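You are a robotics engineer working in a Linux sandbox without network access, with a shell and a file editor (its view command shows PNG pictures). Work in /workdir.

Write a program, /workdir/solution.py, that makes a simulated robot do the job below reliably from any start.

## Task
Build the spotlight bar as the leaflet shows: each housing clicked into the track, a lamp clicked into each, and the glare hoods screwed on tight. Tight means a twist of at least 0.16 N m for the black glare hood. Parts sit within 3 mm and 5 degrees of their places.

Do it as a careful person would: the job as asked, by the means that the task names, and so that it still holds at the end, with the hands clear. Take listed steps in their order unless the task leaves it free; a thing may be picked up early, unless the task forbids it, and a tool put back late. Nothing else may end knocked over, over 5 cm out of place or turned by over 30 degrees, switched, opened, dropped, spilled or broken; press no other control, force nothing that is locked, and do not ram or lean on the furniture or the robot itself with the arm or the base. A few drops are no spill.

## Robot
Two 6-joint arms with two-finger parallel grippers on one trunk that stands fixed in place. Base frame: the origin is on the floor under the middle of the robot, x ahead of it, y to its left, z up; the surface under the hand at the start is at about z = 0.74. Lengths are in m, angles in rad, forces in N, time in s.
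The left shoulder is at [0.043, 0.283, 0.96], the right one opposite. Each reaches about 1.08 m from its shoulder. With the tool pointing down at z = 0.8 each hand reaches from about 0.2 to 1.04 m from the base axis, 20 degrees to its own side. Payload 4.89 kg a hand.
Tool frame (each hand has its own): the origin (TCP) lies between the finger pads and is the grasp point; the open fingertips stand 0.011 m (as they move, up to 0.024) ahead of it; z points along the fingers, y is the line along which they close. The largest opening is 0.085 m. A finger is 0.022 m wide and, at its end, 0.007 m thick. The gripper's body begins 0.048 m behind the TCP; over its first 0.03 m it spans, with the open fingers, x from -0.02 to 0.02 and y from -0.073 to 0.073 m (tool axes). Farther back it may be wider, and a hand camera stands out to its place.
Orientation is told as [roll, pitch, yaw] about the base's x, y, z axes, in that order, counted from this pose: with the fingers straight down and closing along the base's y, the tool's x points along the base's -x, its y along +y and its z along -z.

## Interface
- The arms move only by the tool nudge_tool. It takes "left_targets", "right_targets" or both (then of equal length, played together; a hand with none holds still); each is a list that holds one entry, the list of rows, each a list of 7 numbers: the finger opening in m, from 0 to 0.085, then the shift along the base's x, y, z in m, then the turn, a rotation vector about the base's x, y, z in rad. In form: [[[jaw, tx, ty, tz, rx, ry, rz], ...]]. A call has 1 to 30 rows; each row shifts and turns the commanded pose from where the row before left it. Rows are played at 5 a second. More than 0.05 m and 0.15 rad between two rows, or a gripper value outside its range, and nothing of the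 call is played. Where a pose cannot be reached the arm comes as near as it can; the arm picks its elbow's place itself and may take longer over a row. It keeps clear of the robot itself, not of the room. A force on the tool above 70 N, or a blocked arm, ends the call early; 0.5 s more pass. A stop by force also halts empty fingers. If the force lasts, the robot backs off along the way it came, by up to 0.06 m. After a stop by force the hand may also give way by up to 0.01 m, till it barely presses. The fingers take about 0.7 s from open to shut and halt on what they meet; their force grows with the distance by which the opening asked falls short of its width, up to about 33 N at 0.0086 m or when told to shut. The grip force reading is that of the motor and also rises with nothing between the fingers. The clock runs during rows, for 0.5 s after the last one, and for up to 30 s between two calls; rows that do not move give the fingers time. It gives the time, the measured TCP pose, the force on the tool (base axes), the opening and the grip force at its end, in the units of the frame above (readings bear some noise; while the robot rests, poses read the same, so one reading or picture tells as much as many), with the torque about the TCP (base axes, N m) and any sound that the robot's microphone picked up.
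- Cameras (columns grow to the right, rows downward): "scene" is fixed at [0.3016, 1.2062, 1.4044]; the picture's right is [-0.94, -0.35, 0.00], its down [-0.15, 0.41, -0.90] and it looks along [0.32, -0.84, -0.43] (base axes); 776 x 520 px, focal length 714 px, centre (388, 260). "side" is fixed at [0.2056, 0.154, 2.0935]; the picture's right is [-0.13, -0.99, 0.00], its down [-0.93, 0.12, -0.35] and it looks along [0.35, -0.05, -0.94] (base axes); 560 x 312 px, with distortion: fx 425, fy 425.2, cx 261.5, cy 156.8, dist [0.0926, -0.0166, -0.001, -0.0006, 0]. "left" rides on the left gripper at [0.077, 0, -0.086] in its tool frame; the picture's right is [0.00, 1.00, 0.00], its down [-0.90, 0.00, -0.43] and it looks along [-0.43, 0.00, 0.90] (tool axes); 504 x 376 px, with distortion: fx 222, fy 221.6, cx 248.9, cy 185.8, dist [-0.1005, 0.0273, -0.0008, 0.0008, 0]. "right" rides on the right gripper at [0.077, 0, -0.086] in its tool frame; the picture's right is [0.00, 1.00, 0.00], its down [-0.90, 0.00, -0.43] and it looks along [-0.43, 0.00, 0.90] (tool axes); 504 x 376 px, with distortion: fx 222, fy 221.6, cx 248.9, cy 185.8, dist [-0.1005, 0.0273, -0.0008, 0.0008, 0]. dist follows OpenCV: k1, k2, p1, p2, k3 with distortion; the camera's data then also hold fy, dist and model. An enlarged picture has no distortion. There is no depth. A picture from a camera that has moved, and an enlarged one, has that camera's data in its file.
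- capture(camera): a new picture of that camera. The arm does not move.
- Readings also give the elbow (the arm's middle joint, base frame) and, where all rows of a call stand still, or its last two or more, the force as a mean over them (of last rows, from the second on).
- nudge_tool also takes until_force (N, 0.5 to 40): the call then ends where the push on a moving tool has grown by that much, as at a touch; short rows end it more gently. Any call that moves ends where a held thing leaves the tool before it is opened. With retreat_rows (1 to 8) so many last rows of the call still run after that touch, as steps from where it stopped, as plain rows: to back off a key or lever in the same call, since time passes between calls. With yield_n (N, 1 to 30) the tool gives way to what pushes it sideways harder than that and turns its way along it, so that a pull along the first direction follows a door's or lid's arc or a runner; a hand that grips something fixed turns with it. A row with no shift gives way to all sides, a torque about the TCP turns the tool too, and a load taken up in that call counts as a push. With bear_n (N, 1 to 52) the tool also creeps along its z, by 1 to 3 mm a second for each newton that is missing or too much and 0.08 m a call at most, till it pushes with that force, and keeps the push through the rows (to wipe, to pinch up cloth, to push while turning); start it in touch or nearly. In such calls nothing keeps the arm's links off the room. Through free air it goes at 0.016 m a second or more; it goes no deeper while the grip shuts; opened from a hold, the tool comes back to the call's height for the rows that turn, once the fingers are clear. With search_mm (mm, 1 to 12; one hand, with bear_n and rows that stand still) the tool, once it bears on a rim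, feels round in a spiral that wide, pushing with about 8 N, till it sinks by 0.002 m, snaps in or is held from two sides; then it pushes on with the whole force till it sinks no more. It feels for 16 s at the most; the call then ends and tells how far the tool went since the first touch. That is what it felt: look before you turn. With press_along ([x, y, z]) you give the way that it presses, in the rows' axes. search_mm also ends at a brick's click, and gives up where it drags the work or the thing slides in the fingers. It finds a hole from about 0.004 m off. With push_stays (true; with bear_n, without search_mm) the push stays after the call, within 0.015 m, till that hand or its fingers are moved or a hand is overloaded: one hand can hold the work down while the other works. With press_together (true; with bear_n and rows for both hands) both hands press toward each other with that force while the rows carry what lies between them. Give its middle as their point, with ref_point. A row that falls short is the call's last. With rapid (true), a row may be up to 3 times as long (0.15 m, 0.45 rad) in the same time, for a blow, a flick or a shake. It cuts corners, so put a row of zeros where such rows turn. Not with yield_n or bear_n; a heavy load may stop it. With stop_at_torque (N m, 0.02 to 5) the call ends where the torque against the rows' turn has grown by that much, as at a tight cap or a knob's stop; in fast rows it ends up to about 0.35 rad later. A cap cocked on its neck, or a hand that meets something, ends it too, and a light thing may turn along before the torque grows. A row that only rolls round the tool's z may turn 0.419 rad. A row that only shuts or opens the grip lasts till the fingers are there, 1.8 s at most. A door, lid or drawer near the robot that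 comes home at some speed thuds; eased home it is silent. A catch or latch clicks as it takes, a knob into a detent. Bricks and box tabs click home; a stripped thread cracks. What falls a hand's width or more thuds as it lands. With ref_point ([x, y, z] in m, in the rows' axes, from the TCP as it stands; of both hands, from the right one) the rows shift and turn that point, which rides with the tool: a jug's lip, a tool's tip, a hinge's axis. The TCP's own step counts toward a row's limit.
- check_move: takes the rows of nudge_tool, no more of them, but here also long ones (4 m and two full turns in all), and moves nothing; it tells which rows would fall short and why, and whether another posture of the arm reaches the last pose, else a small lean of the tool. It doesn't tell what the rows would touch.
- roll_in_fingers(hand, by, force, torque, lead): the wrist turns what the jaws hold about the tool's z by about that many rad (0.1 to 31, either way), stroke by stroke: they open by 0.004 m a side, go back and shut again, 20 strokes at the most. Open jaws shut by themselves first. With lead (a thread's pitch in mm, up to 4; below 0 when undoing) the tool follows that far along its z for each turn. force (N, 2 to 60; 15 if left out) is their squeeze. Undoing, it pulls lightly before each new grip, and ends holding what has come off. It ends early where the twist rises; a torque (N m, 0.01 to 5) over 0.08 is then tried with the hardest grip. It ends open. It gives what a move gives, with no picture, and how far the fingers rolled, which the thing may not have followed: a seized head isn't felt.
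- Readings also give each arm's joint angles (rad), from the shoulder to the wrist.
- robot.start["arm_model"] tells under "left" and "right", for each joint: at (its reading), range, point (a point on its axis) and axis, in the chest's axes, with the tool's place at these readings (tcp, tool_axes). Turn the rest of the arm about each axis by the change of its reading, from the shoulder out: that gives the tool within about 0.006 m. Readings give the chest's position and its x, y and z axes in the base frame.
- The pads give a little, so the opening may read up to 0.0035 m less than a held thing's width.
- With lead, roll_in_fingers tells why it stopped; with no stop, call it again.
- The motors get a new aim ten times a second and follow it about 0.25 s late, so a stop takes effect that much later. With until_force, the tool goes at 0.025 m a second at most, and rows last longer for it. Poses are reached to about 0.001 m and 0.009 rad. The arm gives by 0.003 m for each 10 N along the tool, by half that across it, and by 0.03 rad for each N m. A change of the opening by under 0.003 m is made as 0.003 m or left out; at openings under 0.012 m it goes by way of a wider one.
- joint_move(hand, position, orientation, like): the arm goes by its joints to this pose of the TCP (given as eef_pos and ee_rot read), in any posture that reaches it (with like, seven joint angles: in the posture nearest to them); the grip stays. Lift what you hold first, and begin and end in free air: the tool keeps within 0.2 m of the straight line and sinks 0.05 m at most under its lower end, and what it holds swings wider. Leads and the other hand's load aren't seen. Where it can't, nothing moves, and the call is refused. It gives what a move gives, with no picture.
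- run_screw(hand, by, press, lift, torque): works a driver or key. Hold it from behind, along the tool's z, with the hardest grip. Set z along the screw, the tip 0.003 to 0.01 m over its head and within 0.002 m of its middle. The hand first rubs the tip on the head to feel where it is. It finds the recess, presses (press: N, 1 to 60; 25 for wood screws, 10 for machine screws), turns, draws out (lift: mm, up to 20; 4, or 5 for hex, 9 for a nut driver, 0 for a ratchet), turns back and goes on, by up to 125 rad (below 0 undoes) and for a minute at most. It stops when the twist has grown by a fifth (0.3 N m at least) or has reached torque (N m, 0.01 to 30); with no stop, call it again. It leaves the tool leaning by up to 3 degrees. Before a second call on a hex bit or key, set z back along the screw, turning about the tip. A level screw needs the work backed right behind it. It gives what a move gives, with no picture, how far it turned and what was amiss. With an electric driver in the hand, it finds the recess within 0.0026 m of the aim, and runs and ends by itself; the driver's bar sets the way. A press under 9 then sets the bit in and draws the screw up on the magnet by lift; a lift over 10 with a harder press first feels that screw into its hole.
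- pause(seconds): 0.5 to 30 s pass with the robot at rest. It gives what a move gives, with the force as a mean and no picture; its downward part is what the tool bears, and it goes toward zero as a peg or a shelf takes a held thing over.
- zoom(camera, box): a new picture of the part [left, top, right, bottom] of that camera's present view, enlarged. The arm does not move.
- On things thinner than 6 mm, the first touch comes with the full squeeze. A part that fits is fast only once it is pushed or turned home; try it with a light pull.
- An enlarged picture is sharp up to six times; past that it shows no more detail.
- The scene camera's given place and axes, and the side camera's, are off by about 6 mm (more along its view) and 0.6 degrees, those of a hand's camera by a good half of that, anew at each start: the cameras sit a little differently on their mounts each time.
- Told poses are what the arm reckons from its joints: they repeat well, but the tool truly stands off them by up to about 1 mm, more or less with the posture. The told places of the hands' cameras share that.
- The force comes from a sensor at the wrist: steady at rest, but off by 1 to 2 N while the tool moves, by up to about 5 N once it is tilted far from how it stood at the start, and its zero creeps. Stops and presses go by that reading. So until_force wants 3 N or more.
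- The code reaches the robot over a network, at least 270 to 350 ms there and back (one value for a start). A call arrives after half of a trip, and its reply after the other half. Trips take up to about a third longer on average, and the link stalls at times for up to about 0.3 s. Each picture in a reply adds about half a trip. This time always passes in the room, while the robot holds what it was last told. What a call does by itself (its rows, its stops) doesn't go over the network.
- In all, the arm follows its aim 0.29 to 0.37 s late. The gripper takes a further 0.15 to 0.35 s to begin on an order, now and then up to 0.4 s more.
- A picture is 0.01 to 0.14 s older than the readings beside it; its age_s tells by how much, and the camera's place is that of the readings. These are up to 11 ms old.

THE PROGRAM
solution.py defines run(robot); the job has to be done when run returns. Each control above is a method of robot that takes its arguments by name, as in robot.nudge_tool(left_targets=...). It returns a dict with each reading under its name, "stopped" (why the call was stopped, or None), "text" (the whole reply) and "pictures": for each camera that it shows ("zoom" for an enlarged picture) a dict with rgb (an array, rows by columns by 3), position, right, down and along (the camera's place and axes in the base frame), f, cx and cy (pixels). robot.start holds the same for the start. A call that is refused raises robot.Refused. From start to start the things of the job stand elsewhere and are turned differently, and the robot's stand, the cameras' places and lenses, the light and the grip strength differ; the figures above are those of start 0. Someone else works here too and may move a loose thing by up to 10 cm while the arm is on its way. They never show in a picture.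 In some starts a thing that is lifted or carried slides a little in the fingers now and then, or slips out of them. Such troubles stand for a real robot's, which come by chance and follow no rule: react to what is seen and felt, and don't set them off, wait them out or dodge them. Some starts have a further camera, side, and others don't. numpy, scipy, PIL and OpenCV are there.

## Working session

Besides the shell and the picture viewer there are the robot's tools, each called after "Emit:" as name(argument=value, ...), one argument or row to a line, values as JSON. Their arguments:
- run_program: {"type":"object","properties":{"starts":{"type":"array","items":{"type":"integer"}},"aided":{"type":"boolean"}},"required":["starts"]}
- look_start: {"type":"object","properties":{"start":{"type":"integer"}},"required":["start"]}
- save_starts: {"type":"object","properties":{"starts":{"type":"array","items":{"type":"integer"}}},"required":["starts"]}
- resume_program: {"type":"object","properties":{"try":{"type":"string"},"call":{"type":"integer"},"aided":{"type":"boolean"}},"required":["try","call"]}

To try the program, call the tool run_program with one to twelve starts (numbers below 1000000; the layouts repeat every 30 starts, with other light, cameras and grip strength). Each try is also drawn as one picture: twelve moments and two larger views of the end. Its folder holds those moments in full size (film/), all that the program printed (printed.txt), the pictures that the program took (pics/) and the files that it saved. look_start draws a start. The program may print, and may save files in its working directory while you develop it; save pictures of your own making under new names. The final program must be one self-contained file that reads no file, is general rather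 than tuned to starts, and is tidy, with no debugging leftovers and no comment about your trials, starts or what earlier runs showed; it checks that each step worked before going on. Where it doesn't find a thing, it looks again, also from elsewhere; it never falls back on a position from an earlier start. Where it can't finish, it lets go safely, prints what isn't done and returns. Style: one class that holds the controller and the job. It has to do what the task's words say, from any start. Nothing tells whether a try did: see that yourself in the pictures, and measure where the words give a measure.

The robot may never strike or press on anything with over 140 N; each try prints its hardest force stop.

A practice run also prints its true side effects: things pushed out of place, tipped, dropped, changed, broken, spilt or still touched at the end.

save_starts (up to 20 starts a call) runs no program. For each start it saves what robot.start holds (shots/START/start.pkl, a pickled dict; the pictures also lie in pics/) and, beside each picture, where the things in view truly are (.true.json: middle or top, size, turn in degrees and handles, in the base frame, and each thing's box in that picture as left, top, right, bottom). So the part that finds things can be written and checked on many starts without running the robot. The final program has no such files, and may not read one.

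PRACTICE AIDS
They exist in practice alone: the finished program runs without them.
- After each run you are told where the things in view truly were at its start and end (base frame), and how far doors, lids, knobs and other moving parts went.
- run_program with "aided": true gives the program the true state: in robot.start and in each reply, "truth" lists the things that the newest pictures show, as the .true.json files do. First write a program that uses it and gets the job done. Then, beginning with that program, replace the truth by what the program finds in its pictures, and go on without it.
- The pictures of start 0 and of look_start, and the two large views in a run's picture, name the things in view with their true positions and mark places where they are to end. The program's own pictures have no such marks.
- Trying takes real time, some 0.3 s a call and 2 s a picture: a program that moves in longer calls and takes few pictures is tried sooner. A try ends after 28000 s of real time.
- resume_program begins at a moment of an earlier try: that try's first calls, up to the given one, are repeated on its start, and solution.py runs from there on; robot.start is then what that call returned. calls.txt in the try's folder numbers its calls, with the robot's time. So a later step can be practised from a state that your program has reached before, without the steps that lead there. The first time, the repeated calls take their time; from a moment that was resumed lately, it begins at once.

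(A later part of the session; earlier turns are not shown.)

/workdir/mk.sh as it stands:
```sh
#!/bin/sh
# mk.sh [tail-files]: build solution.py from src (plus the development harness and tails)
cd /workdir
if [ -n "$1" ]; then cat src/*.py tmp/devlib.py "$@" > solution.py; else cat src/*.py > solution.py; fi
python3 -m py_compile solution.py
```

Emit:
run_program(
  starts=[600,601,602,603,604,605,606,607,608,609,610,611],
)

```text
start 600: the program ran to its end; ended at 890 s after 308 calls; force stops 0; side effects: none; picture: runs/032_start600/film.png
truly, at the start (base frame, m): white lighting track middle [0.756, 0.08, 0.753], turned 79.0 degrees; white spot housing middle [0.505, 0.395, 0.762], turned -166.0 degrees; white spot housing middle [0.876, 0.455, 0.762], turned 162.0 degrees; white spot housing middle [0.639, 0.374, 0.762], turned -135.0 degrees; reflector lamp middle [0.665, -0.221, 0.782], turned -118.0 degrees; reflector lamp middle [0.724, -0.253, 0.782], turned -118.0 degrees; reflector lamp middle [0.784, -0.286, 0.782], turned -118.0 degrees; black glare hood middle [0.767, 0.377, 0.762], turned -146.0 degrees; black glare hood middle [0.58, 0.009, 0.762], turned 132.0 degrees; black glare hood middle [0.622, -0.111, 0.762], turned 90.0 degrees; wooden lamp block middle [0.724, -0.253, 0.757], turned -118.0 degrees; leaflet middle [0.988, 0.163, 0.873], turned -89.0 degrees
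truly, at the end (base frame, m): white lighting track middle [0.757, 0.079, 0.753], turned 79.0 degrees; white spot housing middle [0.757, 0.079, 0.8], turned 79.0 degrees; white spot housing middle [0.732, -0.043, 0.8], turned 79.0 degrees; white spot housing middle [0.781, 0.202, 0.8], turned 79.0 degrees; reflector lamp middle [0.781, 0.202, 0.844], turned -99.0 degrees; reflector lamp middle [0.757, 0.079, 0.844], turned -101.0 degrees; reflector lamp middle [0.732, -0.043, 0.844], turned -100.0 degrees; black glare hood middle [0.781, 0.202, 0.863], turned -164.0 degrees; black glare hood middle [0.732, -0.043, 0.863], turned 133.0 degrees; black glare hood middle [0.757, 0.079, 0.863], turned 122.0 degrees

start 601: the program ran to its end; ended at 891 s after 314 calls; force stops 0; side effects: none; picture: runs/032_start601/film.png
truly, at the start (base frame, m): white lighting track middle [0.72, -0.079, 0.753], turned -85.0 degrees; white spot housing middle [0.591, 0.082, 0.762], turned 35.0 degrees; white spot housing middle [0.927, 0.185, 0.762], turned 21.0 degrees; white spot housing middle [0.807, 0.338, 0.762], turned 135.0 degrees; reflector lamp middle [0.524, -0.401, 0.782], turned -66.0 degrees; reflector lamp middle [0.586, -0.373, 0.782], turned -66.0 degrees; reflector lamp middle [0.648, -0.346, 0.782], turned -66.0 degrees; black glare hood middle [0.834, -0.057, 0.762], turned -160.0 degrees; black glare hood middle [0.56, -0.105, 0.762], turned 98.0 degrees; black glare hood middle [0.502, -0.218, 0.762], turned 14.0 degrees; wooden lamp block middle [0.586, -0.373, 0.757], turned -66.0 degrees
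truly, at the end (base frame, m): white lighting track middle [0.72, -0.079, 0.753], turned -85.0 degrees; white spot housing middle [0.709, 0.045, 0.8], turned 95.0 degrees; white spot housing middle [0.73, -0.204, 0.8], turned 95.0 degrees; white spot housing middle [0.72, -0.079, 0.8], turned 95.0 degrees; reflector lamp middle [0.72, -0.079, 0.844], turned -62.0 degrees; reflector lamp middle [0.709, 0.045, 0.844], turned -31.0 degrees; reflector lamp middle [0.73, -0.204, 0.844], turned -61.0 degrees; black glare hood middle [0.709, 0.045, 0.863], turned -92.0 degrees; black glare hood middle [0.73, -0.204, 0.863], turned 109.0 degrees; black glare hood middle [0.72, -0.079, 0.863], turned 44.0 degrees; wooden lamp block middle [0.586, -0.374, 0.757], turned -66.0 degrees

start 602: the program ran to its end; ended at 932 s after 324 calls; force stops 0; side effects: none; picture: runs/032_start602/film.png
truly, at the start (base frame, m): white lighting track middle [0.771, 0.018, 0.753], turned -89.0 degrees; white spot housing middle [0.435, 0.209, 0.762], turned -11.0 degrees; white spot housing middle [0.657, 0.297, 0.762], turned -170.0 degrees; white spot housing middle [0.619, 0.06, 0.762], turned -37.0 degrees; reflector lamp middle [0.506, -0.267, 0.782], turned -93.0 degrees; reflector lamp middle [0.574, -0.27, 0.782], turned -93.0 degrees; reflector lamp middle [0.642, -0.274, 0.782], turned -93.0 degrees; black glare hood middle [0.646, -0.101, 0.762], turned -163.0 degrees; black glare hood middle [0.481, 0.045, 0.762], turned -13.0 degrees; black glare hood middle [0.771, -0.322, 0.762], turned -42.0 degrees; wooden lamp block middle [0.574, -0.27, 0.757], turned -93.0 degrees
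truly, at the end (base frame, m): white lighting track middle [0.772, 0.019, 0.753], turned -89.0 degrees; white spot housing middle [0.774, -0.106, 0.8], turned 91.0 degrees; white spot housing middle [0.769, 0.144, 0.8], turned 91.0 degrees; white spot housing middle [0.772, 0.019, 0.8], turned 91.0 degrees; reflector lamp middle [0.772, 0.019, 0.844], turned -62.0 degrees; reflector lamp middle [0.769, 0.144, 0.844], turned -59.0 degrees; reflector lamp middle [0.774, -0.106, 0.844], turned -92.0 degrees; black glare hood middle [0.769, 0.144, 0.863], turned -127.0 degrees; black glare hood middle [0.772, 0.019, 0.863], turned -1.0 degrees; black glare hood middle [0.774, -0.106, 0.863], turned -33.0 degrees
Looking again, since the housing has slipped out of the fingers.

start 603: the program ran to its end; ended at 848 s after 308 calls; force stops 0; side effects: none; picture: runs/032_start603/film.png
truly, at the start (base frame, m): white lighting track middle [0.518, -0.156, 0.753], turned 180.0 degrees; white spot housing middle [0.724, 0.122, 0.762], turned 64.0 degrees; white spot housing middle [0.653, 0.299, 0.762], turned 59.0 degrees; white spot housing middle [0.51, 0.189, 0.762], turned -6.0 degrees; reflector lamp middle [0.688, -0.353, 0.782], turned -55.0 degrees; reflector lamp middle [0.743, -0.314, 0.782], turned -55.0 degrees; reflector lamp middle [0.799, -0.275, 0.782], turned -55.0 degrees; black glare hood middle [0.56, -0.044, 0.762], turned 132.0 degrees; black glare hood middle [0.572, -0.4, 0.762], turned -9.0 degrees; black glare hood middle [0.676, -0.026, 0.762], turned 154.0 degrees; wooden lamp block middle [0.743, -0.314, 0.757], turned -55.0 degrees
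truly, at the end (base frame, m): white lighting track middle [0.518, -0.156, 0.753], turned 180.0 degrees; white spot housing middle [0.643, -0.156, 0.8], turned 0.0 degrees; white spot housing middle [0.393, -0.156, 0.8], turned 0.0 degrees; white spot housing middle [0.518, -0.156, 0.8], turned 0.0 degrees; reflector lamp middle [0.518, -0.156, 0.844], turned -25.0 degrees; reflector lamp middle [0.643, -0.156, 0.844], turned -55.0 degrees; reflector lamp middle [0.393, -0.156, 0.844], turned -25.0 degrees; black glare hood middle [0.393, -0.156, 0.863], turned 111.0 degrees; black glare hood middle [0.518, -0.156, 0.863], turned 29.0 degrees; black glare hood middle [0.643, -0.156, 0.863], turned 157.0 degrees

start 604: the program ran to its end; ended at 1006 s after 357 calls; force stops 0; side effects: none; picture: runs/032_start604/film.png
truly, at the start (base frame, m): white lighting track middle [0.68, -0.099, 0.753], turned -88.0 degrees; white spot housing middle [0.432, 0.055, 0.762], turned -167.0 degrees; white spot housing middle [0.807, -0.01, 0.762], turned -180.0 degrees; white spot housing middle [0.498, 0.0, 0.762], turned 138.0 degrees; reflector lamp middle [0.733, -0.419, 0.782], turned -103.0 degrees; reflector lamp middle [0.799, -0.435, 0.782], turned -103.0 degrees; reflector lamp middle [0.866, -0.45, 0.782], turned -103.0 degrees; black glare hood middle [0.526, -0.207, 0.762], turned 118.0 degrees; black glare hood middle [0.789, -0.255, 0.762], turned 154.0 degrees; black glare hood middle [0.8, -0.159, 0.762], turned 166.0 degrees; leaflet middle [0.963, -0.076, 0.873], turned -90.0 degrees; wooden lamp block middle [0.799, -0.435, 0.757], turned -103.0 degrees
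truly, at the end (base frame, m): white lighting track middle [0.68, -0.098, 0.753], turned -88.0 degrees; white spot housing middle [0.685, -0.223, 0.8], turned 92.0 degrees; white spot housing middle [0.676, 0.027, 0.8], turned 92.0 degrees; white spot housing middle [0.68, -0.098, 0.8], turned 92.0 degrees; reflector lamp middle [0.685, -0.223, 0.844], turned -101.0 degrees; reflector lamp middle [0.68, -0.098, 0.844], turned -99.0 degrees; reflector lamp middle [0.676, 0.027, 0.844], turned -69.0 degrees; black glare hood middle [0.68, -0.098, 0.863], turned 132.0 degrees; black glare hood middle [0.676, 0.027, 0.863], turned 173.0 degrees; black glare hood middle [0.685, -0.223, 0.863], turned -167.0 degrees
Looking again, since no hood could be taken.

start 605: the program ran to its end; ended at 916 s after 310 calls; force stops 0; side effects: none; picture: runs/032_start605/film.png
truly, at the start (base frame, m): white lighting track middle [0.673, -0.051, 0.753], turned -88.0 degrees; white spot housing middle [0.389, 0.265, 0.762], turned 176.0 degrees; white spot housing middle [0.733, 0.246, 0.762], turned 118.0 degrees; white spot housing middle [0.817, 0.101, 0.762], turned 138.0 degrees; reflector lamp middle [0.557, -0.323, 0.782], turned -97.0 degrees; reflector lamp middle [0.624, -0.332, 0.782], turned -97.0 degrees; reflector lamp middle [0.692, -0.341, 0.782], turned -97.0 degrees; black glare hood middle [0.552, 0.208, 0.762], turned -62.0 degrees; black glare hood middle [0.506, -0.074, 0.762], turned 101.0 degrees; black glare hood middle [0.778, -0.014, 0.762], turned -47.0 degrees; wooden lamp block middle [0.624, -0.332, 0.757], turned -97.0 degrees; leaflet middle [0.959, -0.025, 0.873], turned -90.0 degrees
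truly, at the end (base frame, m): white lighting track middle [0.674, -0.051, 0.753], turned -88.0 degrees; white spot housing middle [0.674, -0.051, 0.8], turned 93.0 degrees; white spot housing middle [0.669, 0.074, 0.8], turned 92.0 degrees; white spot housing middle [0.678, -0.176, 0.8], turned 93.0 degrees; reflector lamp middle [0.678, -0.176, 0.844], turned -96.0 degrees; reflector lamp middle [0.669, 0.074, 0.844], turned -65.0 degrees; reflector lamp middle [0.674, -0.051, 0.844], turned -67.0 degrees; black glare hood middle [0.669, 0.074, 0.863], turned -46.0 degrees; black glare hood middle [0.674, -0.051, 0.863], turned 120.0 degrees; black glare hood middle [0.678, -0.176, 0.863], turned -89.0 degrees

start 606: the program ran to its end; ended at 861 s after 304 calls; force stops 0; side effects: none; picture: runs/032_start606/film.png
truly, at the start (base frame, m): white lighting track middle [0.751, 0.015, 0.753], turned -84.0 degrees; white spot housing middle [0.561, 0.093, 0.762], turned -72.0 degrees; white spot housing middle [0.81, 0.293, 0.762], turned -72.0 degrees; white spot housing middle [0.741, 0.43, 0.762], turned 58.0 degrees; reflector lamp middle [0.666, -0.282, 0.782], turned -92.0 degrees; reflector lamp middle [0.734, -0.284, 0.782], turned -92.0 degrees; reflector lamp middle [0.802, -0.286, 0.782], turned -92.0 degrees; black glare hood middle [0.498, 0.35, 0.762], turned 167.0 degrees; black glare hood middle [0.578, 0.286, 0.762], turned -137.0 degrees; black glare hood middle [0.568, -0.241, 0.762], turned -123.0 degrees; wooden lamp block middle [0.734, -0.284, 0.757], turned -92.0 degrees
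truly, at the end (base frame, m): white lighting track middle [0.751, 0.017, 0.753], turned -84.0 degrees; white spot housing middle [0.751, 0.017, 0.8], turned 97.0 degrees; white spot housing middle [0.765, -0.107, 0.8], turned 96.0 degrees; white spot housing middle [0.738, 0.141, 0.8], turned 97.0 degrees; reflector lamp middle [0.738, 0.141, 0.844], turned -64.0 degrees; reflector lamp middle [0.751, 0.017, 0.844], turned -55.0 degrees; reflector lamp middle [0.765, -0.107, 0.844], turned -86.0 degrees; black glare hood middle [0.738, 0.141, 0.863], turned 151.0 degrees; black glare hood middle [0.751, 0.017, 0.863], turned -149.0 degrees; black glare hood middle [0.765, -0.107, 0.863], turned -98.0 degrees

start 607: the program ran to its end; ended at 908 s after 327 calls; force stops 0; side effects: none; picture: runs/032_start607/film.png
truly, at the start (base frame, m): white lighting track middle [0.657, -0.144, 0.753], turned -2.0 degrees; white spot housing middle [0.845, -0.005, 0.762], turned -146.0 degrees; white spot housing middle [0.776, 0.111, 0.762], turned 91.0 degrees; white spot housing middle [0.868, 0.256, 0.762], turned -116.0 degrees; reflector lamp middle [0.763, -0.316, 0.782], turned -84.0 degrees; reflector lamp middle [0.831, -0.308, 0.782], turned -84.0 degrees; reflector lamp middle [0.898, -0.301, 0.782], turned -84.0 degrees; black glare hood middle [0.577, 0.145, 0.762], turned 74.0 degrees; black glare hood middle [0.581, -0.007, 0.762], turned 11.0 degrees; black glare hood middle [0.715, 0.008, 0.762], turned -130.0 degrees; wooden lamp block middle [0.831, -0.308, 0.757], turned -84.0 degrees
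truly, at the end (base frame, m): white lighting track middle [0.656, -0.142, 0.753], turned -2.0 degrees; white spot housing middle [0.656, -0.142, 0.8], turned -2.0 degrees; white spot housing middle [0.781, -0.147, 0.8], turned -2.0 degrees; white spot housing middle [0.531, -0.138, 0.8], turned -2.0 degrees; reflector lamp middle [0.656, -0.142, 0.844], turned -55.0 degrees; reflector lamp middle [0.781, -0.147, 0.844], turned -85.0 degrees; reflector lamp middle [0.531, -0.138, 0.844], turned -52.0 degrees; black glare hood middle [0.781, -0.147, 0.863], turned 56.0 degrees; black glare hood middle [0.531, -0.138, 0.863], turned 26.0 degrees; black glare hood middle [0.656, -0.142, 0.863], turned -127.0 degrees

start 608: the program ran to its end; ended at 869 s after 303 calls; force stops 0; side effects: none; picture: runs/032_start608/film.png
truly, at the start (base frame, m): white lighting track middle [0.659, -0.069, 0.753], turned -89.0 degrees; white spot housing middle [0.785, 0.242, 0.762], turned 28.0 degrees; white spot housing middle [0.644, 0.379, 0.762], turned -81.0 degrees; white spot housing middle [0.761, 0.016, 0.762], turned 180.0 degrees; reflector lamp middle [0.635, -0.327, 0.782], turned -100.0 degrees; reflector lamp middle [0.702, -0.34, 0.782], turned -100.0 degrees; reflector lamp middle [0.769, -0.352, 0.782], turned -100.0 degrees; black glare hood middle [0.471, 0.34, 0.762], turned -58.0 degrees; black glare hood middle [0.772, -0.206, 0.762], turned 110.0 degrees; black glare hood middle [0.524, -0.335, 0.762], turned 116.0 degrees; wooden lamp block middle [0.702, -0.34, 0.757], turned -100.0 degrees; leaflet middle [0.924, -0.053, 0.873], turned -90.0 degrees
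truly, at the end (base frame, m): white lighting track middle [0.659, -0.068, 0.753], turned -89.0 degrees; white spot housing middle [0.659, -0.068, 0.8], turned 91.0 degrees; white spot housing middle [0.661, -0.193, 0.8], turned 91.0 degrees; white spot housing middle [0.657, 0.057, 0.8], turned 91.0 degrees; reflector lamp middle [0.657, 0.057, 0.844], turned -69.0 degrees; reflector lamp middle [0.659, -0.068, 0.844], turned -70.0 degrees; reflector lamp middle [0.661, -0.193, 0.844], turned -100.0 degrees; black glare hood middle [0.657, 0.057, 0.863], turned -78.0 degrees; black glare hood middle [0.659, -0.068, 0.863], turned 108.0 degrees; black glare hood middle [0.661, -0.193, 0.863], turned 120.0 degrees

start 609: the program ran to its end; ended at 970 s after 324 calls; force stops 0; side effects: none; picture: runs/032_start609/film.png
truly, at the start (base frame, m): white lighting track middle [0.729, -0.052, 0.753], turned -111.0 degrees; white spot housing middle [0.528, 0.202, 0.762], turned 169.0 degrees; white spot housing middle [0.63, 0.328, 0.762], turned -109.0 degrees; white spot housing middle [0.47, 0.073, 0.762], turned -5.0 degrees; reflector lamp middle [0.608, -0.325, 0.782], turned -105.0 degrees; reflector lamp middle [0.674, -0.342, 0.782], turned -105.0 degrees; reflector lamp middle [0.739, -0.36, 0.782], turned -105.0 degrees; black glare hood middle [0.566, -0.139, 0.762], turned 84.0 degrees; black glare hood middle [0.489, -0.079, 0.762], turned -39.0 degrees; black glare hood middle [0.432, -0.201, 0.762], turned -55.0 degrees; wooden lamp block middle [0.674, -0.342, 0.757], turned -105.0 degrees
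truly, at the end (base frame, m): white lighting track middle [0.729, -0.053, 0.753], turned -110.0 degrees; white spot housing middle [0.773, 0.064, 0.8], turned 70.0 degrees; white spot housing middle [0.729, -0.053, 0.8], turned 69.0 degrees; white spot housing middle [0.686, -0.17, 0.8], turned 70.0 degrees; reflector lamp middle [0.686, -0.17, 0.844], turned -94.0 degrees; reflector lamp middle [0.729, -0.053, 0.844], turned -95.0 degrees; reflector lamp middle [0.773, 0.064, 0.844], turned -65.0 degrees; black glare hood middle [0.729, -0.053, 0.863], turned 101.0 degrees; black glare hood middle [0.686, -0.17, 0.863], turned -52.0 degrees; black glare hood middle [0.773, 0.064, 0.863], turned -1.0 degrees
Looking again, since the housing has slipped out of the fingers.

start 610: the program ran to its end; ended at 1177 s after 468 calls; force stops 0; side effects: none; picture: runs/032_start610/film.png
truly, at the start (base frame, m): white lighting track middle [0.86, -0.101, 0.753], turned -99.0 degrees; white spot housing middle [0.48, 0.18, 0.762], turned -124.0 degrees; white spot housing middle [0.686, 0.34, 0.762], turned -41.0 degrees; white spot housing middle [0.937, 0.255, 0.762], turned -37.0 degrees; reflector lamp middle [0.653, -0.398, 0.782], turned -80.0 degrees; reflector lamp middle [0.72, -0.387, 0.782], turned -80.0 degrees; reflector lamp middle [0.787, -0.376, 0.782], turned -80.0 degrees; black glare hood middle [0.665, -0.043, 0.762], turned 80.0 degrees; black glare hood middle [0.72, -0.187, 0.762], turned -173.0 degrees; black glare hood middle [0.583, -0.012, 0.762], turned -3.0 degrees; wooden lamp block middle [0.72, -0.387, 0.757], turned -80.0 degrees
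truly, at the end (base frame, m): white lighting track middle [0.859, -0.103, 0.753], turned -99.0 degrees; white spot housing middle [0.84, -0.226, 0.8], turned 81.0 degrees; white spot housing middle [0.859, -0.103, 0.8], turned 82.0 degrees; white spot housing middle [0.878, 0.021, 0.8], turned 82.0 degrees; reflector lamp middle [0.878, 0.021, 0.844], turned -59.0 degrees; reflector lamp middle [0.859, -0.103, 0.844], turned -59.0 degrees; reflector lamp middle [0.84, -0.226, 0.844], turned -89.0 degrees; black glare hood middle [0.878, 0.021, 0.863], turned 105.0 degrees; black glare hood middle [0.859, -0.103, 0.863], turned -141.0 degrees; black glare hood middle [0.84, -0.226, 0.863], turned -29.0 degrees
Looking again, since the hood jams before it is down.

start 611: the program ran to its end; ended at 872 s after 307 calls; force stops 0; side effects: none; picture: runs/032_start611/film.png
truly, at the start (base frame, m): white lighting track middle [0.774, 0.119, 0.753], turned 94.0 degrees; white spot housing middle [0.496, 0.27, 0.762], turned -5.0 degrees; white spot housing middle [0.621, 0.3, 0.762], turned 92.0 degrees; white spot housing middle [0.646, 0.461, 0.762], turned 106.0 degrees; reflector lamp middle [0.721, -0.287, 0.782], turned -100.0 degrees; reflector lamp middle [0.788, -0.298, 0.782], turned -100.0 degrees; reflector lamp middle [0.855, -0.309, 0.782], turned -100.0 degrees; black glare hood middle [0.614, 0.122, 0.762], turned -71.0 degrees; black glare hood middle [0.555, -0.159, 0.762], turned -144.0 degrees; black glare hood middle [0.657, 0.196, 0.762], turned 91.0 degrees; wooden lamp block middle [0.788, -0.298, 0.757], turned -100.0 degrees
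truly, at the end (base frame, m): white lighting track middle [0.775, 0.12, 0.753], turned 94.0 degrees; white spot housing middle [0.775, 0.12, 0.8], turned 94.0 degrees; white spot housing middle [0.783, -0.005, 0.8], turned 94.0 degrees; white spot housing middle [0.766, 0.244, 0.8], turned 94.0 degrees; reflector lamp middle [0.783, -0.005, 0.844], turned -67.0 degrees; reflector lamp middle [0.775, 0.12, 0.844], turned -66.0 degrees; reflector lamp middle [0.766, 0.244, 0.844], turned -68.0 degrees; black glare hood middle [0.783, -0.005, 0.863], turned -69.0 degrees; black glare hood middle [0.775, 0.12, 0.863], turned -105.0 degrees; black glare hood middle [0.766, 0.244, 0.863], turned 104.0 degrees
```

```bash
cd /workdir && ls runs/032_start610 runs/032_start610/film | head -30; cat runs/032_start610/printed.txt; sed -n '150,175p' runs/032_start610/calls.txt | cut -c1-200
```

```text
runs/032_start610:
calls.txt
film
film.png
pics
printed.txt
solution.py

runs/032_start610/film:
00_0s.png
01_56s.png
02_89s.png
03_141s.png
04_210s.png
05_271s.png
06_381s.png
07_475s.png
08_659s.png
09_905s.png
10_1008s.png
11_1177s.png
Looking again, since the hood jams before it is down.
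150 400.5 s capture
151 403.8 s nudge_tool
152 407.2 s nudge_tool
153 408.8 s nudge_tool
154 410.6 s nudge_tool
155 412.2 s nudge_tool
156 423.6 s nudge_tool
157 425.4 s nudge_tool
158 432.4 s nudge_tool
159 433.9 s nudge_tool
160 435.7 s nudge_tool
161 437.3 s nudge_tool
162 449.5 s nudge_tool
163 451.1 s nudge_tool
164 458.1 s nudge_tool
165 459.7 s nudge_tool
166 461.4 s nudge_tool
167 462.9 s nudge_tool
168 475.2 s nudge_tool
169 476.8 s nudge_tool
170 483.8 s nudge_tool
171 485.3 s nudge_tool
172 487.1 s nudge_tool
173 488.8 s nudge_tool
174 500.6 s nudge_tool
175 502.1 s nudge_tool
```

View /workdir/runs/032_start610/film.png

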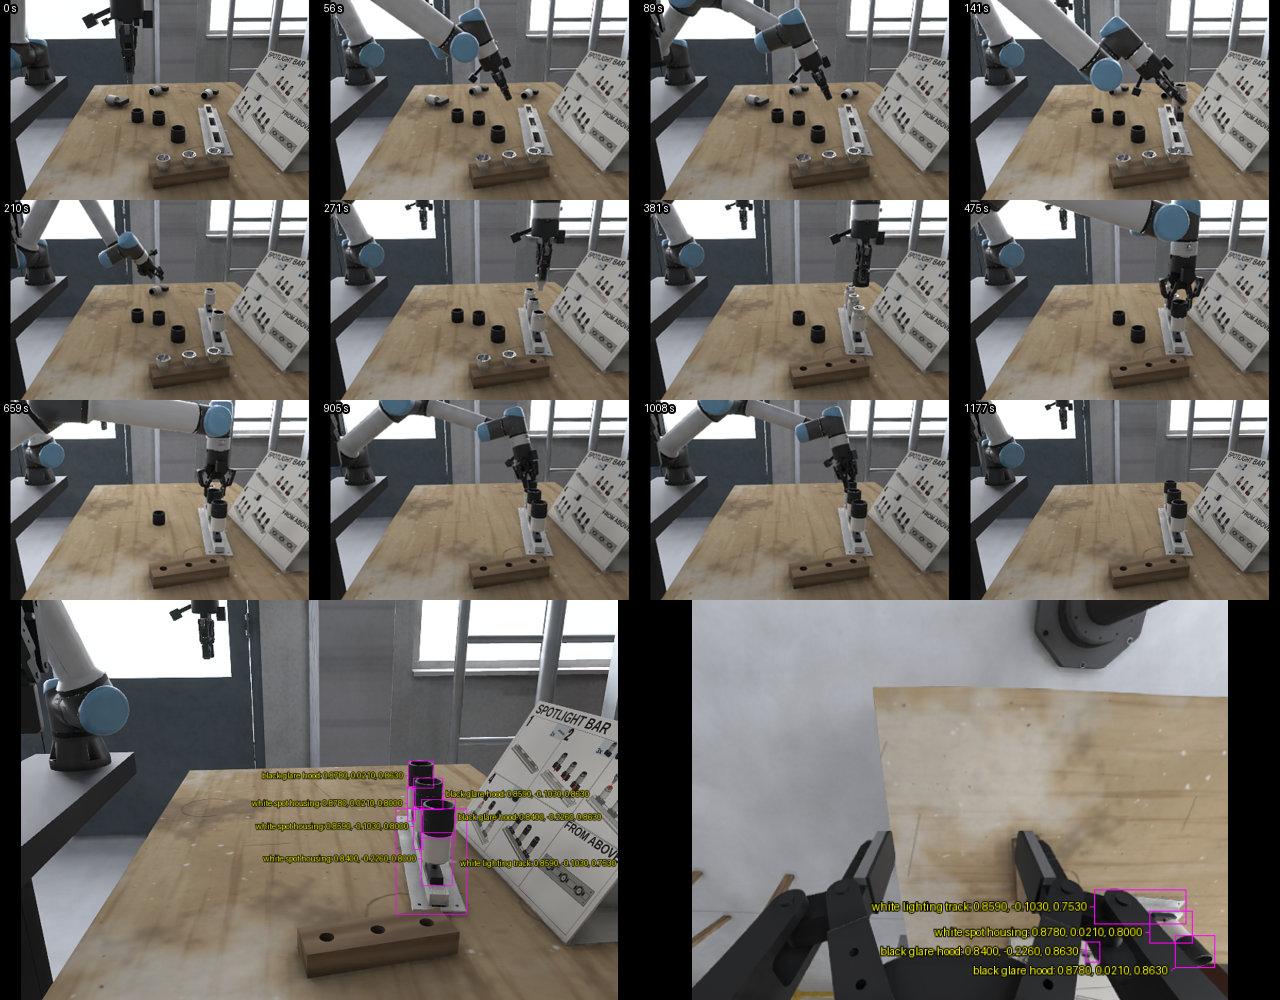

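```bash
cd /workdir && for r in 027_start430 031_start520; do echo == $r; tac runs/$r/log.txt | sed '/TIGHTEN/q' | tac | cut -c1-100; done; grep -n "" runs/032_start610/calls.txt | sed -n '255,345p' | awk '{printf "%s/%s/%s ", $1,$2,substr($4,1,3)}'; cp solution.py tmp/clean_032.py; ./mk.sh tmp/dev1.py
```

```text
== 027_start430
[259] TIGHTEN 2
[261] bar [-0.3 -0.3  0.1] -0.0013 share 0.96
[268] roll 1.59 total 1.59 twist -0.023 [ 1.  -0.1  1.1]
[269] roll 0.05 total 1.64 twist 0.051 [-0.2 -0.4 -0.1]
[270] roll 0.05 total 1.69 twist 0.05 [0.1 0.  2.7]
[276] roll 1.59 total 3.29 twist 0.032 [ 0.1 -1.3  1.4]
[277] roll 0.05 total 3.34 twist 0.053 [-0.5 -0.5  0.2]
[278] roll 0.05 total 3.39 twist 0.071 [-0.2 -0.1  2.5]
[284] roll 1.59 total 4.97 twist 0.028 [0.6 0.1 1.3]
[285] roll 0.05 total 5.02 twist 0.062 [-0.5 -0.2  0.3]
[286] roll 0.05 total 5.07 twist 0.041 [-0.1 -0.3  2.9]
[292] roll 1.59 total 6.67 twist 0.07 [ 0.4 -0.9  3.5]
[298] roll 1.59 total 8.27 twist -0.011 [ 0.4 -0.2  1.3]
[299] roll 0.05 total 8.31 twist 0.01 [-0.3  0.7  0.2]
[300] roll 0.05 total 8.37 twist 0.03 [ 0.1 -0.4  2.5]
[306] roll 1.59 total 9.96 twist 0.034 [-1.4 -0.1  0.4]
[307] roll 0.05 total 10.01 twist 0.073 [-1.1 -0.2 -0.2]
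[308] roll 0.05 total 10.05 twist 0.082 [-0.5 -0.5  2.9]
[314] roll 1.59 total 11.65 twist 0.037 [-1.2  3.7  3.2]
[321] roll 1.59 total 13.25 twist 0.029 [ 0.5 -0.1  1.1]
[322] roll 0.05 total 13.3 twist 0.051 [-0.1 -0.6  0.2]
[323] roll 0.05 total 13.34 twist 0.03 [ 0.  -0.3  3.1]
[329] roll 1.59 total 14.95 twist -0.02 [ 0.4 -0.6  1.6]
[330] roll 0.05 total 14.99 twist 0.052 [-0.5 -0.3  0.9]
[331] roll 0.05 total 15.04 twist 0.041 [-0.3 -0.2  2.6]
[338] roll 1.59 total 16.63 twist 0.008 [ 0.7 -0.1  1.7]
[339] roll 0.05 total 16.68 twist 0.021 [-0.3  0.1  0.3]
[340] roll 0.05 total 16.73 twist 0.019 [0.4 0.1 2.6]
[346] roll 1.59 total 18.33 twist 0.031 [ 0.1 -1.   2.7]
[352] roll 1.59 total 18.57 twist -0.174 [ 1.7 -1.5  0.4]
[353] roll 0.05 total 18.61 twist 0.243 [ 1.2 -0.7 -0.5]
[354] roll 0.05 total 18.66 twist 0.264 [ 1.3 -1.   2.1]
== 031_start520
[401] TIGHTEN 2
[403] bar [-0.1 -0.3  0.1] 0.0047 share 0.95
[409] roll 1.59 total 1.59 twist 0.094 [-0.8 -1.   3.8]
[415] roll 1.59 total 3.18 twist 0.01 [ 0.3 -0.4  1.6]
[416] roll 0.05 total 3.24 twist 0.051 [-0.3  0.   0. ]
[417] roll 0.05 total 3.28 twist 0.082 [-0.3 -0.5  2.8]
[418] roll 0.05 total 3.33 twist 0.091 [-0.4 -0.1  2.9]
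[419] roll 0.05 total 3.39 twist 0.09 [ 0.3 -0.4  3.5]
[420] roll 0.05 total 3.43 twist 0.109 [ 0.5 -0.4  3.7]
[421] roll 0.05 total 3.49 twist 0.099 [ 0.4 -0.6  5.8]
[422] roll 0.05 total 3.53 twist 0.103 [-0.6 -0.7  4.5]
[423] roll 0.05 total 3.59 twist 0.114 [-1.  -0.7  5.1]
[424] roll 0.05 total 3.63 twist 0.093 [-0.7 -0.6  7.2]
[425] roll 0.05 total 3.68 twist 0.105 [-1.1 -1.3  6.3]
[431] roll 1.59 total 4.98 twist 0.009 [ 0.7 -0.1  1.7]
[432] roll 0.05 total 5.02 twist 0.06 [-0.5  0.3  0.3]
[433] roll 0.05 total 5.07 twist 0.081 [-0.4 -0.2  0.1]
[434] roll 0.05 total 5.12 twist 0.081 [-0.5 -0.2  3. ]
[435] roll 0.05 total 5.17 twist 0.083 [-1.  -0.3  3.4]
[436] roll 0.05 total 5.22 twist 0.082 [ 0.  -1.4  3.8]
[437] roll 0.05 total 5.27 twist 0.084 [-1.1 -0.6  5. ]
[438] roll 0.05 total 5.32 twist 0.084 [-0.7 -1.5  4.8]
[439] roll 0.05 total 5.37 twist 0.082 [-0.1 -1.   4.6]
[440] roll 0.05 total 5.42 twist 0.104 [-1.1 -0.3  5.9]
[441] roll 0.05 total 5.47 twist 0.093 [-0.8 -0.4  6.5]
[447] roll 1.59 total 7.06 twist 0.033 [-1.2 -0.1  0.6]
[453] roll 1.59 total 8.66 twist 0.074 [-2.9  2.7  3.5]
[459] roll 1.59 total 10.25 twist 0.061 [ 0.1 -0.8  1.6]
[460] roll 0.05 total 10.3 twist 0.073 [-0.7 -0.7  0.2]
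[461] roll 0.05 total 10.35 twist 0.081 [-0.2 -0.4  2.9]
[462] roll 0.05 total 10.4 twist 0.092 [-0.6 -0.2  2.6]
[463] roll 0.05 total 10.45 twist 0.111 [-0.1 -0.6  3.8]
[464] roll 0.05 total 10.5 twist 0.1 [0.1 0.  3.9]
[465] roll 0.05 total 10.55 twist 0.09 [ 0.  -0.4  5.4]
[466] roll 0.05 total 10.6 twist 0.081 [-0.2 -0.7  4.6]
[467] roll 0.05 total 10.65 twist 0.082 [-0.7 -0.3  4.7]
[468] roll 0.05 total 10.7 twist 0.084 [-1.1 -0.5  7. ]
[469] roll 0.05 total 10.75 twist 0.104 [-1.1 -1.4  6.5]
[476] roll 1.59 total 12.35 twist 0.051 [-0.4  0.   1.5]
[477] roll 0.05 total 12.39 twist 0.063 [-1.   0.3  0.5]
[478] roll 0.05 total 12.45 twist 0.072 [-0.6  0.   2.9]
[479] roll 0.05 total 12.5 twist 0.093 [-0.7 -0.2  2.8]
[480] roll 0.05 total 12.55 twist 0.081 [-0.1 -0.5  4. ]
[481] roll 0.05 total 12.6 twist 0.101 [-0.3 -0.1  5.4]
[482] roll 0.05 total 12.65 twist 0.092 [-0.4 -0.6  5.1]
[483] roll 0.05 total 12.69 twist 0.092 [-0.4 -0.4  5.2]
[484] roll 0.05 total 12.74 twist 0.105 [-1.3 -0.7  4.9]
[485] roll 0.05 total 12.8 twist 0.106 [-1.7 -0.6  7. ]
[486] roll 0.05 total 12.85 twist 0.076 [-1.6 -0.6  6.2]
[492] roll 1.59 total 14.44 twist 0.03 [-0.3  0.7  1.2]
[493] roll 0.05 total 14.49 twist 0.083 [-1.2 -0.1  0.4]
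[494] roll 0.05 total 14.53 twist 0.102 [-0.7 -0.5  2.9]
[495] roll 0.05 total 14.59 twist 0.081 [-0.5  0.   3. ]
[496] roll 0.05 total 14.64 twist 0.08 [ 0.  -0.3  3.5]
[497] roll 0.05 total 14.68 twist 0.1 [ 0.  -0.2  3.6]
[498] roll 0.05 total 14.73 twist 0.101 [-0.3  0.1  5.6]
[499] roll 0.05 total 14.79 twist 0.081 [-0.3 -0.2  4.8]
[500] roll 0.05 total 14.83 twist 0.109 [-3.2  1.7  5.4]
[501] roll 0.05 total 14.89 twist 0.077 [1.  0.5 6.8]
[502] roll 0.05 total 14.94 twist 0.099 [-3.2  1.4  6.8]
[508] roll 1.59 total 16.28 twist 0.033 [-0.7 -0.5  2.5]
[509] roll 0.05 total 16.32 twist 0.081 [-0.4  0.2  0.5]
[510] roll 0.05 total 16.38 twist 0.071 [-0.5  0.1  3.2]
[511] roll 0.05 total 16.42 twist 0.094 [-1.  -0.3  2.9]
[512] roll 0.05 total 16.48 twist 0.104 [-0.5 -1.2  4.1]
[513] roll 0.05 total 16.53 twist 0.095 [-0.8 -0.9  3.6]
[514] roll 0.05 total 16.57 twist 0.095 [-1.2 -0.7  4.6]
[515] roll 0.05 total 16.62 twist 0.081 [-0.2 -0.4  4.8]
[516] roll 0.05 total 16.68 twist 0.093 [-0.9  0.1  3.6]
[517] roll 0.05 total 16.73 twist 0.113 [-0.7  0.   6.3]
[518] roll 0.05 total 16.77 twist 0.102 [-0.5  0.   7.1]
[524] roll 1.59 total 18.36 twist 0.082 [-0.9  0.2  3.7]
[530] roll 1.59 total 18.56 twist -0.198 [-0.2 -0.8  0.6]
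[531] roll 0.05 total 18.59 twist 0.19 [-0.2 -0.2  0.6]
[532] roll 0.05 total 18.64 twist 0.18 [0.4 0.  3. ]
[533] roll 0.05 total 18.69 twist 0.251 [ 0.3 -0.3  3.5]
255:255/733.5/cap 256:256/736.5/nud 257:257/740.2/nud 258:258/741.8/nud 259:259/743.5/nud 260:260/745.1/nud 261:261/748.0/nud 262:262/749.9/nud 263:263/751.6/nud 264:264/753.4/nud 265:265/755.2/nud 266:266/757.0/nud 267:267/758.8/nud 268:268/760.6/nud 269:269/762.4/nud 270:270/764.2/nud 271:271/766.0/nud 272:272/768.4/nud 273:273/772.4/nud 274:274/774.0/nud 275:275/775.8/nud 276:276/777.4/nud 277:277/780.5/nud 278:278/782.3/nud 279:279/784.1/nud 280:280/785.9/nud 281:281/787.7/nud 282:282/789.5/nud 283:283/791.3/nud 284:284/793.1/nud 285:285/794.8/nud 286:286/796.6/nud 287:287/798.4/nud 288:288/802.4/nud 289:289/804.8/nud 290:290/806.9/nud 291:291/811.8/nud 292:292/812.1/cap 293:293/815.2/nud 294:294/815.6/cap 295:295/819.0/nud 296:296/819.3/cap 297:297/822.5/nud 298:298/822.8/cap 299:299/826.8/nud 300:300/829.4/nud 301:301/829.7/cap 302:302/832.9/nud 303:303/833.2/cap 304:304/836.3/nud 305:305/836.7/cap 306:306/839.8/nud 307:307/840.1/cap 308:308/846.1/nud 309:309/851.9/nud 310:310/852.3/cap 311:311/855.4/nud 312:312/859.0/nud 313:313/860.6/nud 314:314/862.4/nud 315:315/864.0/nud 316:316/867.0/nud 317:317/868.8/nud 318:318/870.6/nud 319:319/872.4/nud 320:320/874.2/nud 321:321/876.0/nud 322:322/877.8/nud 323:323/879.6/nud 324:324/881.4/nud 325:325/883.2/nud 326:326/885.0/nud 327:327/887.5/nud 328:328/891.5/nud 329:329/893.1/nud 330:330/894.9/nud 331:331/896.5/nud 332:332/899.5/nud 333:333/901.3/nud 334:334/903.0/nud 335:335/904.9/nud 336:336/906.6/nud 337:337/908.4/nud 338:338/910.3/nud 339:339/912.1/nud 340:340/913.8/nud 341:341/915.6/nud 342:342/917.4/nud 343:343/919.4/nud 344:344/923.4/nud 345:345/924.9/nud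 
```

Emit:
run_program(
  starts=[610,640,670,604],
)

```text
start 610: the program ran to its end; ended at 1107 s after 442 calls; force stops 0; side effects: none; picture: runs/033_start610/film.png
truly, at the start (base frame, m): white lighting track middle [0.86, -0.101, 0.753], turned -99.0 degrees; white spot housing middle [0.48, 0.18, 0.762], turned -124.0 degrees; white spot housing middle [0.686, 0.34, 0.762], turned -41.0 degrees; white spot housing middle [0.937, 0.255, 0.762], turned -37.0 degrees; reflector lamp middle [0.653, -0.398, 0.782], turned -80.0 degrees; reflector lamp middle [0.72, -0.387, 0.782], turned -80.0 degrees; reflector lamp middle [0.787, -0.376, 0.782], turned -80.0 degrees; black glare hood middle [0.665, -0.043, 0.762], turned 80.0 degrees; black glare hood middle [0.72, -0.187, 0.762], turned -173.0 degrees; black glare hood middle [0.583, -0.012, 0.762], turned -3.0 degrees; wooden lamp block middle [0.72, -0.387, 0.757], turned -80.0 degrees
truly, at the end (base frame, m): white lighting track middle [0.859, -0.102, 0.753], turned -99.0 degrees; white spot housing middle [0.84, -0.225, 0.8], turned 81.0 degrees; white spot housing middle [0.859, -0.102, 0.8], turned 81.0 degrees; white spot housing middle [0.879, 0.022, 0.8], turned 81.0 degrees; reflector lamp middle [0.879, 0.022, 0.844], turned -59.0 degrees; reflector lamp middle [0.859, -0.102, 0.844], turned -89.0 degrees; reflector lamp middle [0.84, -0.225, 0.844], turned -89.0 degrees; black glare hood middle [0.859, -0.102, 0.863], turned 83.0 degrees; black glare hood middle [0.879, 0.022, 0.863], turned -135.0 degrees; black glare hood middle [0.84, -0.225, 0.863], turned -36.0 degrees
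fast 9 calls 442 real 1655 |

start 640: the program ran to its end; ended at 903 s after 339 calls; force stops 0; side effects: none; picture: runs/033_start640/film.png
truly, at the start (base frame, m): white lighting track middle [0.86, -0.101, 0.753], turned -99.0 degrees; white spot housing middle [0.48, 0.18, 0.762], turned -124.0 degrees; white spot housing middle [0.686, 0.34, 0.762], turned -41.0 degrees; white spot housing middle [0.937, 0.255, 0.762], turned -37.0 degrees; reflector lamp middle [0.653, -0.398, 0.782], turned -80.0 degrees; reflector lamp middle [0.72, -0.387, 0.782], turned -80.0 degrees; reflector lamp middle [0.787, -0.376, 0.782], turned -80.0 degrees; black glare hood middle [0.665, -0.043, 0.762], turned 80.0 degrees; black glare hood middle [0.72, -0.187, 0.762], turned -173.0 degrees; black glare hood middle [0.583, -0.012, 0.762], turned -3.0 degrees; wooden lamp block middle [0.72, -0.387, 0.757], turned -80.0 degrees
truly, at the end (base frame, m): white lighting track middle [0.859, -0.102, 0.753], turned -99.0 degrees; white spot housing middle [0.84, -0.226, 0.8], turned 81.0 degrees; white spot housing middle [0.859, -0.102, 0.8], turned 81.0 degrees; white spot housing middle [0.878, 0.021, 0.8], turned 81.0 degrees; reflector lamp middle [0.878, 0.021, 0.844], turned -62.0 degrees; reflector lamp middle [0.859, -0.102, 0.844], turned -59.0 degrees; reflector lamp middle [0.84, -0.226, 0.844], turned -89.0 degrees; black glare hood middle [0.878, 0.021, 0.863], turned 95.0 degrees; black glare hood middle [0.859, -0.102, 0.863], turned -139.0 degrees; black glare hood middle [0.84, -0.226, 0.863], turned -33.0 degrees
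fast 9 calls 339 real 1304 |

start 670: the program ran to its end; ended at 1060 s after 432 calls; force stops 0; side effects: none; picture: runs/033_start670/film.png
truly, at the start (base frame, m): white lighting track middle [0.86, -0.102, 0.753], turned -99.0 degrees; white spot housing middle [0.48, 0.18, 0.762], turned -124.0 degrees; white spot housing middle [0.686, 0.34, 0.762], turned -41.0 degrees; white spot housing middle [0.937, 0.255, 0.762], turned -37.0 degrees; reflector lamp middle [0.652, -0.399, 0.782], turned -80.0 degrees; reflector lamp middle [0.719, -0.387, 0.782], turned -80.0 degrees; reflector lamp middle [0.787, -0.376, 0.782], turned -80.0 degrees; black glare hood middle [0.665, -0.043, 0.762], turned 80.0 degrees; black glare hood middle [0.72, -0.187, 0.762], turned -174.0 degrees; black glare hood middle [0.583, -0.012, 0.762], turned -3.0 degrees; wooden lamp block middle [0.719, -0.387, 0.757], turned -80.0 degrees
truly, at the end (base frame, m): white lighting track middle [0.859, -0.102, 0.753], turned -99.0 degrees; white spot housing middle [0.84, -0.226, 0.8], turned 81.0 degrees; white spot housing middle [0.859, -0.102, 0.8], turned 81.0 degrees; white spot housing middle [0.879, 0.021, 0.8], turned 82.0 degrees; reflector lamp middle [0.879, 0.021, 0.844], turned -61.0 degrees; reflector lamp middle [0.859, -0.102, 0.844], turned -59.0 degrees; reflector lamp middle [0.84, -0.226, 0.844], turned -89.0 degrees; black glare hood middle [0.879, 0.021, 0.863], turned 114.0 degrees; black glare hood middle [0.859, -0.102, 0.863], turned -144.0 degrees; black glare hood middle [0.84, -0.226, 0.863], turned -34.0 degrees
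fast 9 calls 432 real 1588 |

start 604: the program ran to its end; ended at 953 s after 343 calls; force stops 0; side effects: none; picture: runs/033_start604/film.png
truly, at the start (base frame, m): white lighting track middle [0.68, -0.099, 0.753], turned -88.0 degrees; white spot housing middle [0.432, 0.055, 0.762], turned -167.0 degrees; white spot housing middle [0.807, -0.01, 0.762], turned -180.0 degrees; white spot housing middle [0.498, 0.0, 0.762], turned 138.0 degrees; reflector lamp middle [0.733, -0.419, 0.782], turned -103.0 degrees; reflector lamp middle [0.799, -0.435, 0.782], turned -103.0 degrees; reflector lamp middle [0.866, -0.45, 0.782], turned -103.0 degrees; black glare hood middle [0.526, -0.207, 0.762], turned 118.0 degrees; black glare hood middle [0.789, -0.255, 0.762], turned 154.0 degrees; black glare hood middle [0.8, -0.159, 0.762], turned 166.0 degrees; leaflet middle [0.963, -0.076, 0.873], turned -90.0 degrees; wooden lamp block middle [0.799, -0.435, 0.757], turned -103.0 degrees
truly, at the end (base frame, m): white lighting track middle [0.68, -0.1, 0.753], turned -88.0 degrees; white spot housing middle [0.684, -0.225, 0.8], turned 92.0 degrees; white spot housing middle [0.677, 0.025, 0.8], turned 92.0 degrees; white spot housing middle [0.68, -0.1, 0.8], turned 92.0 degrees; reflector lamp middle [0.684, -0.225, 0.844], turned -100.0 degrees; reflector lamp middle [0.68, -0.1, 0.844], turned -103.0 degrees; reflector lamp middle [0.677, 0.025, 0.844], turned -71.0 degrees; black glare hood middle [0.68, -0.1, 0.863], turned 142.0 degrees; black glare hood middle [0.677, 0.025, 0.863], turned 165.0 degrees; black glare hood middle [0.684, -0.225, 0.863], turned -177.0 degrees
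fast 9 calls 343 real 1347 |
```

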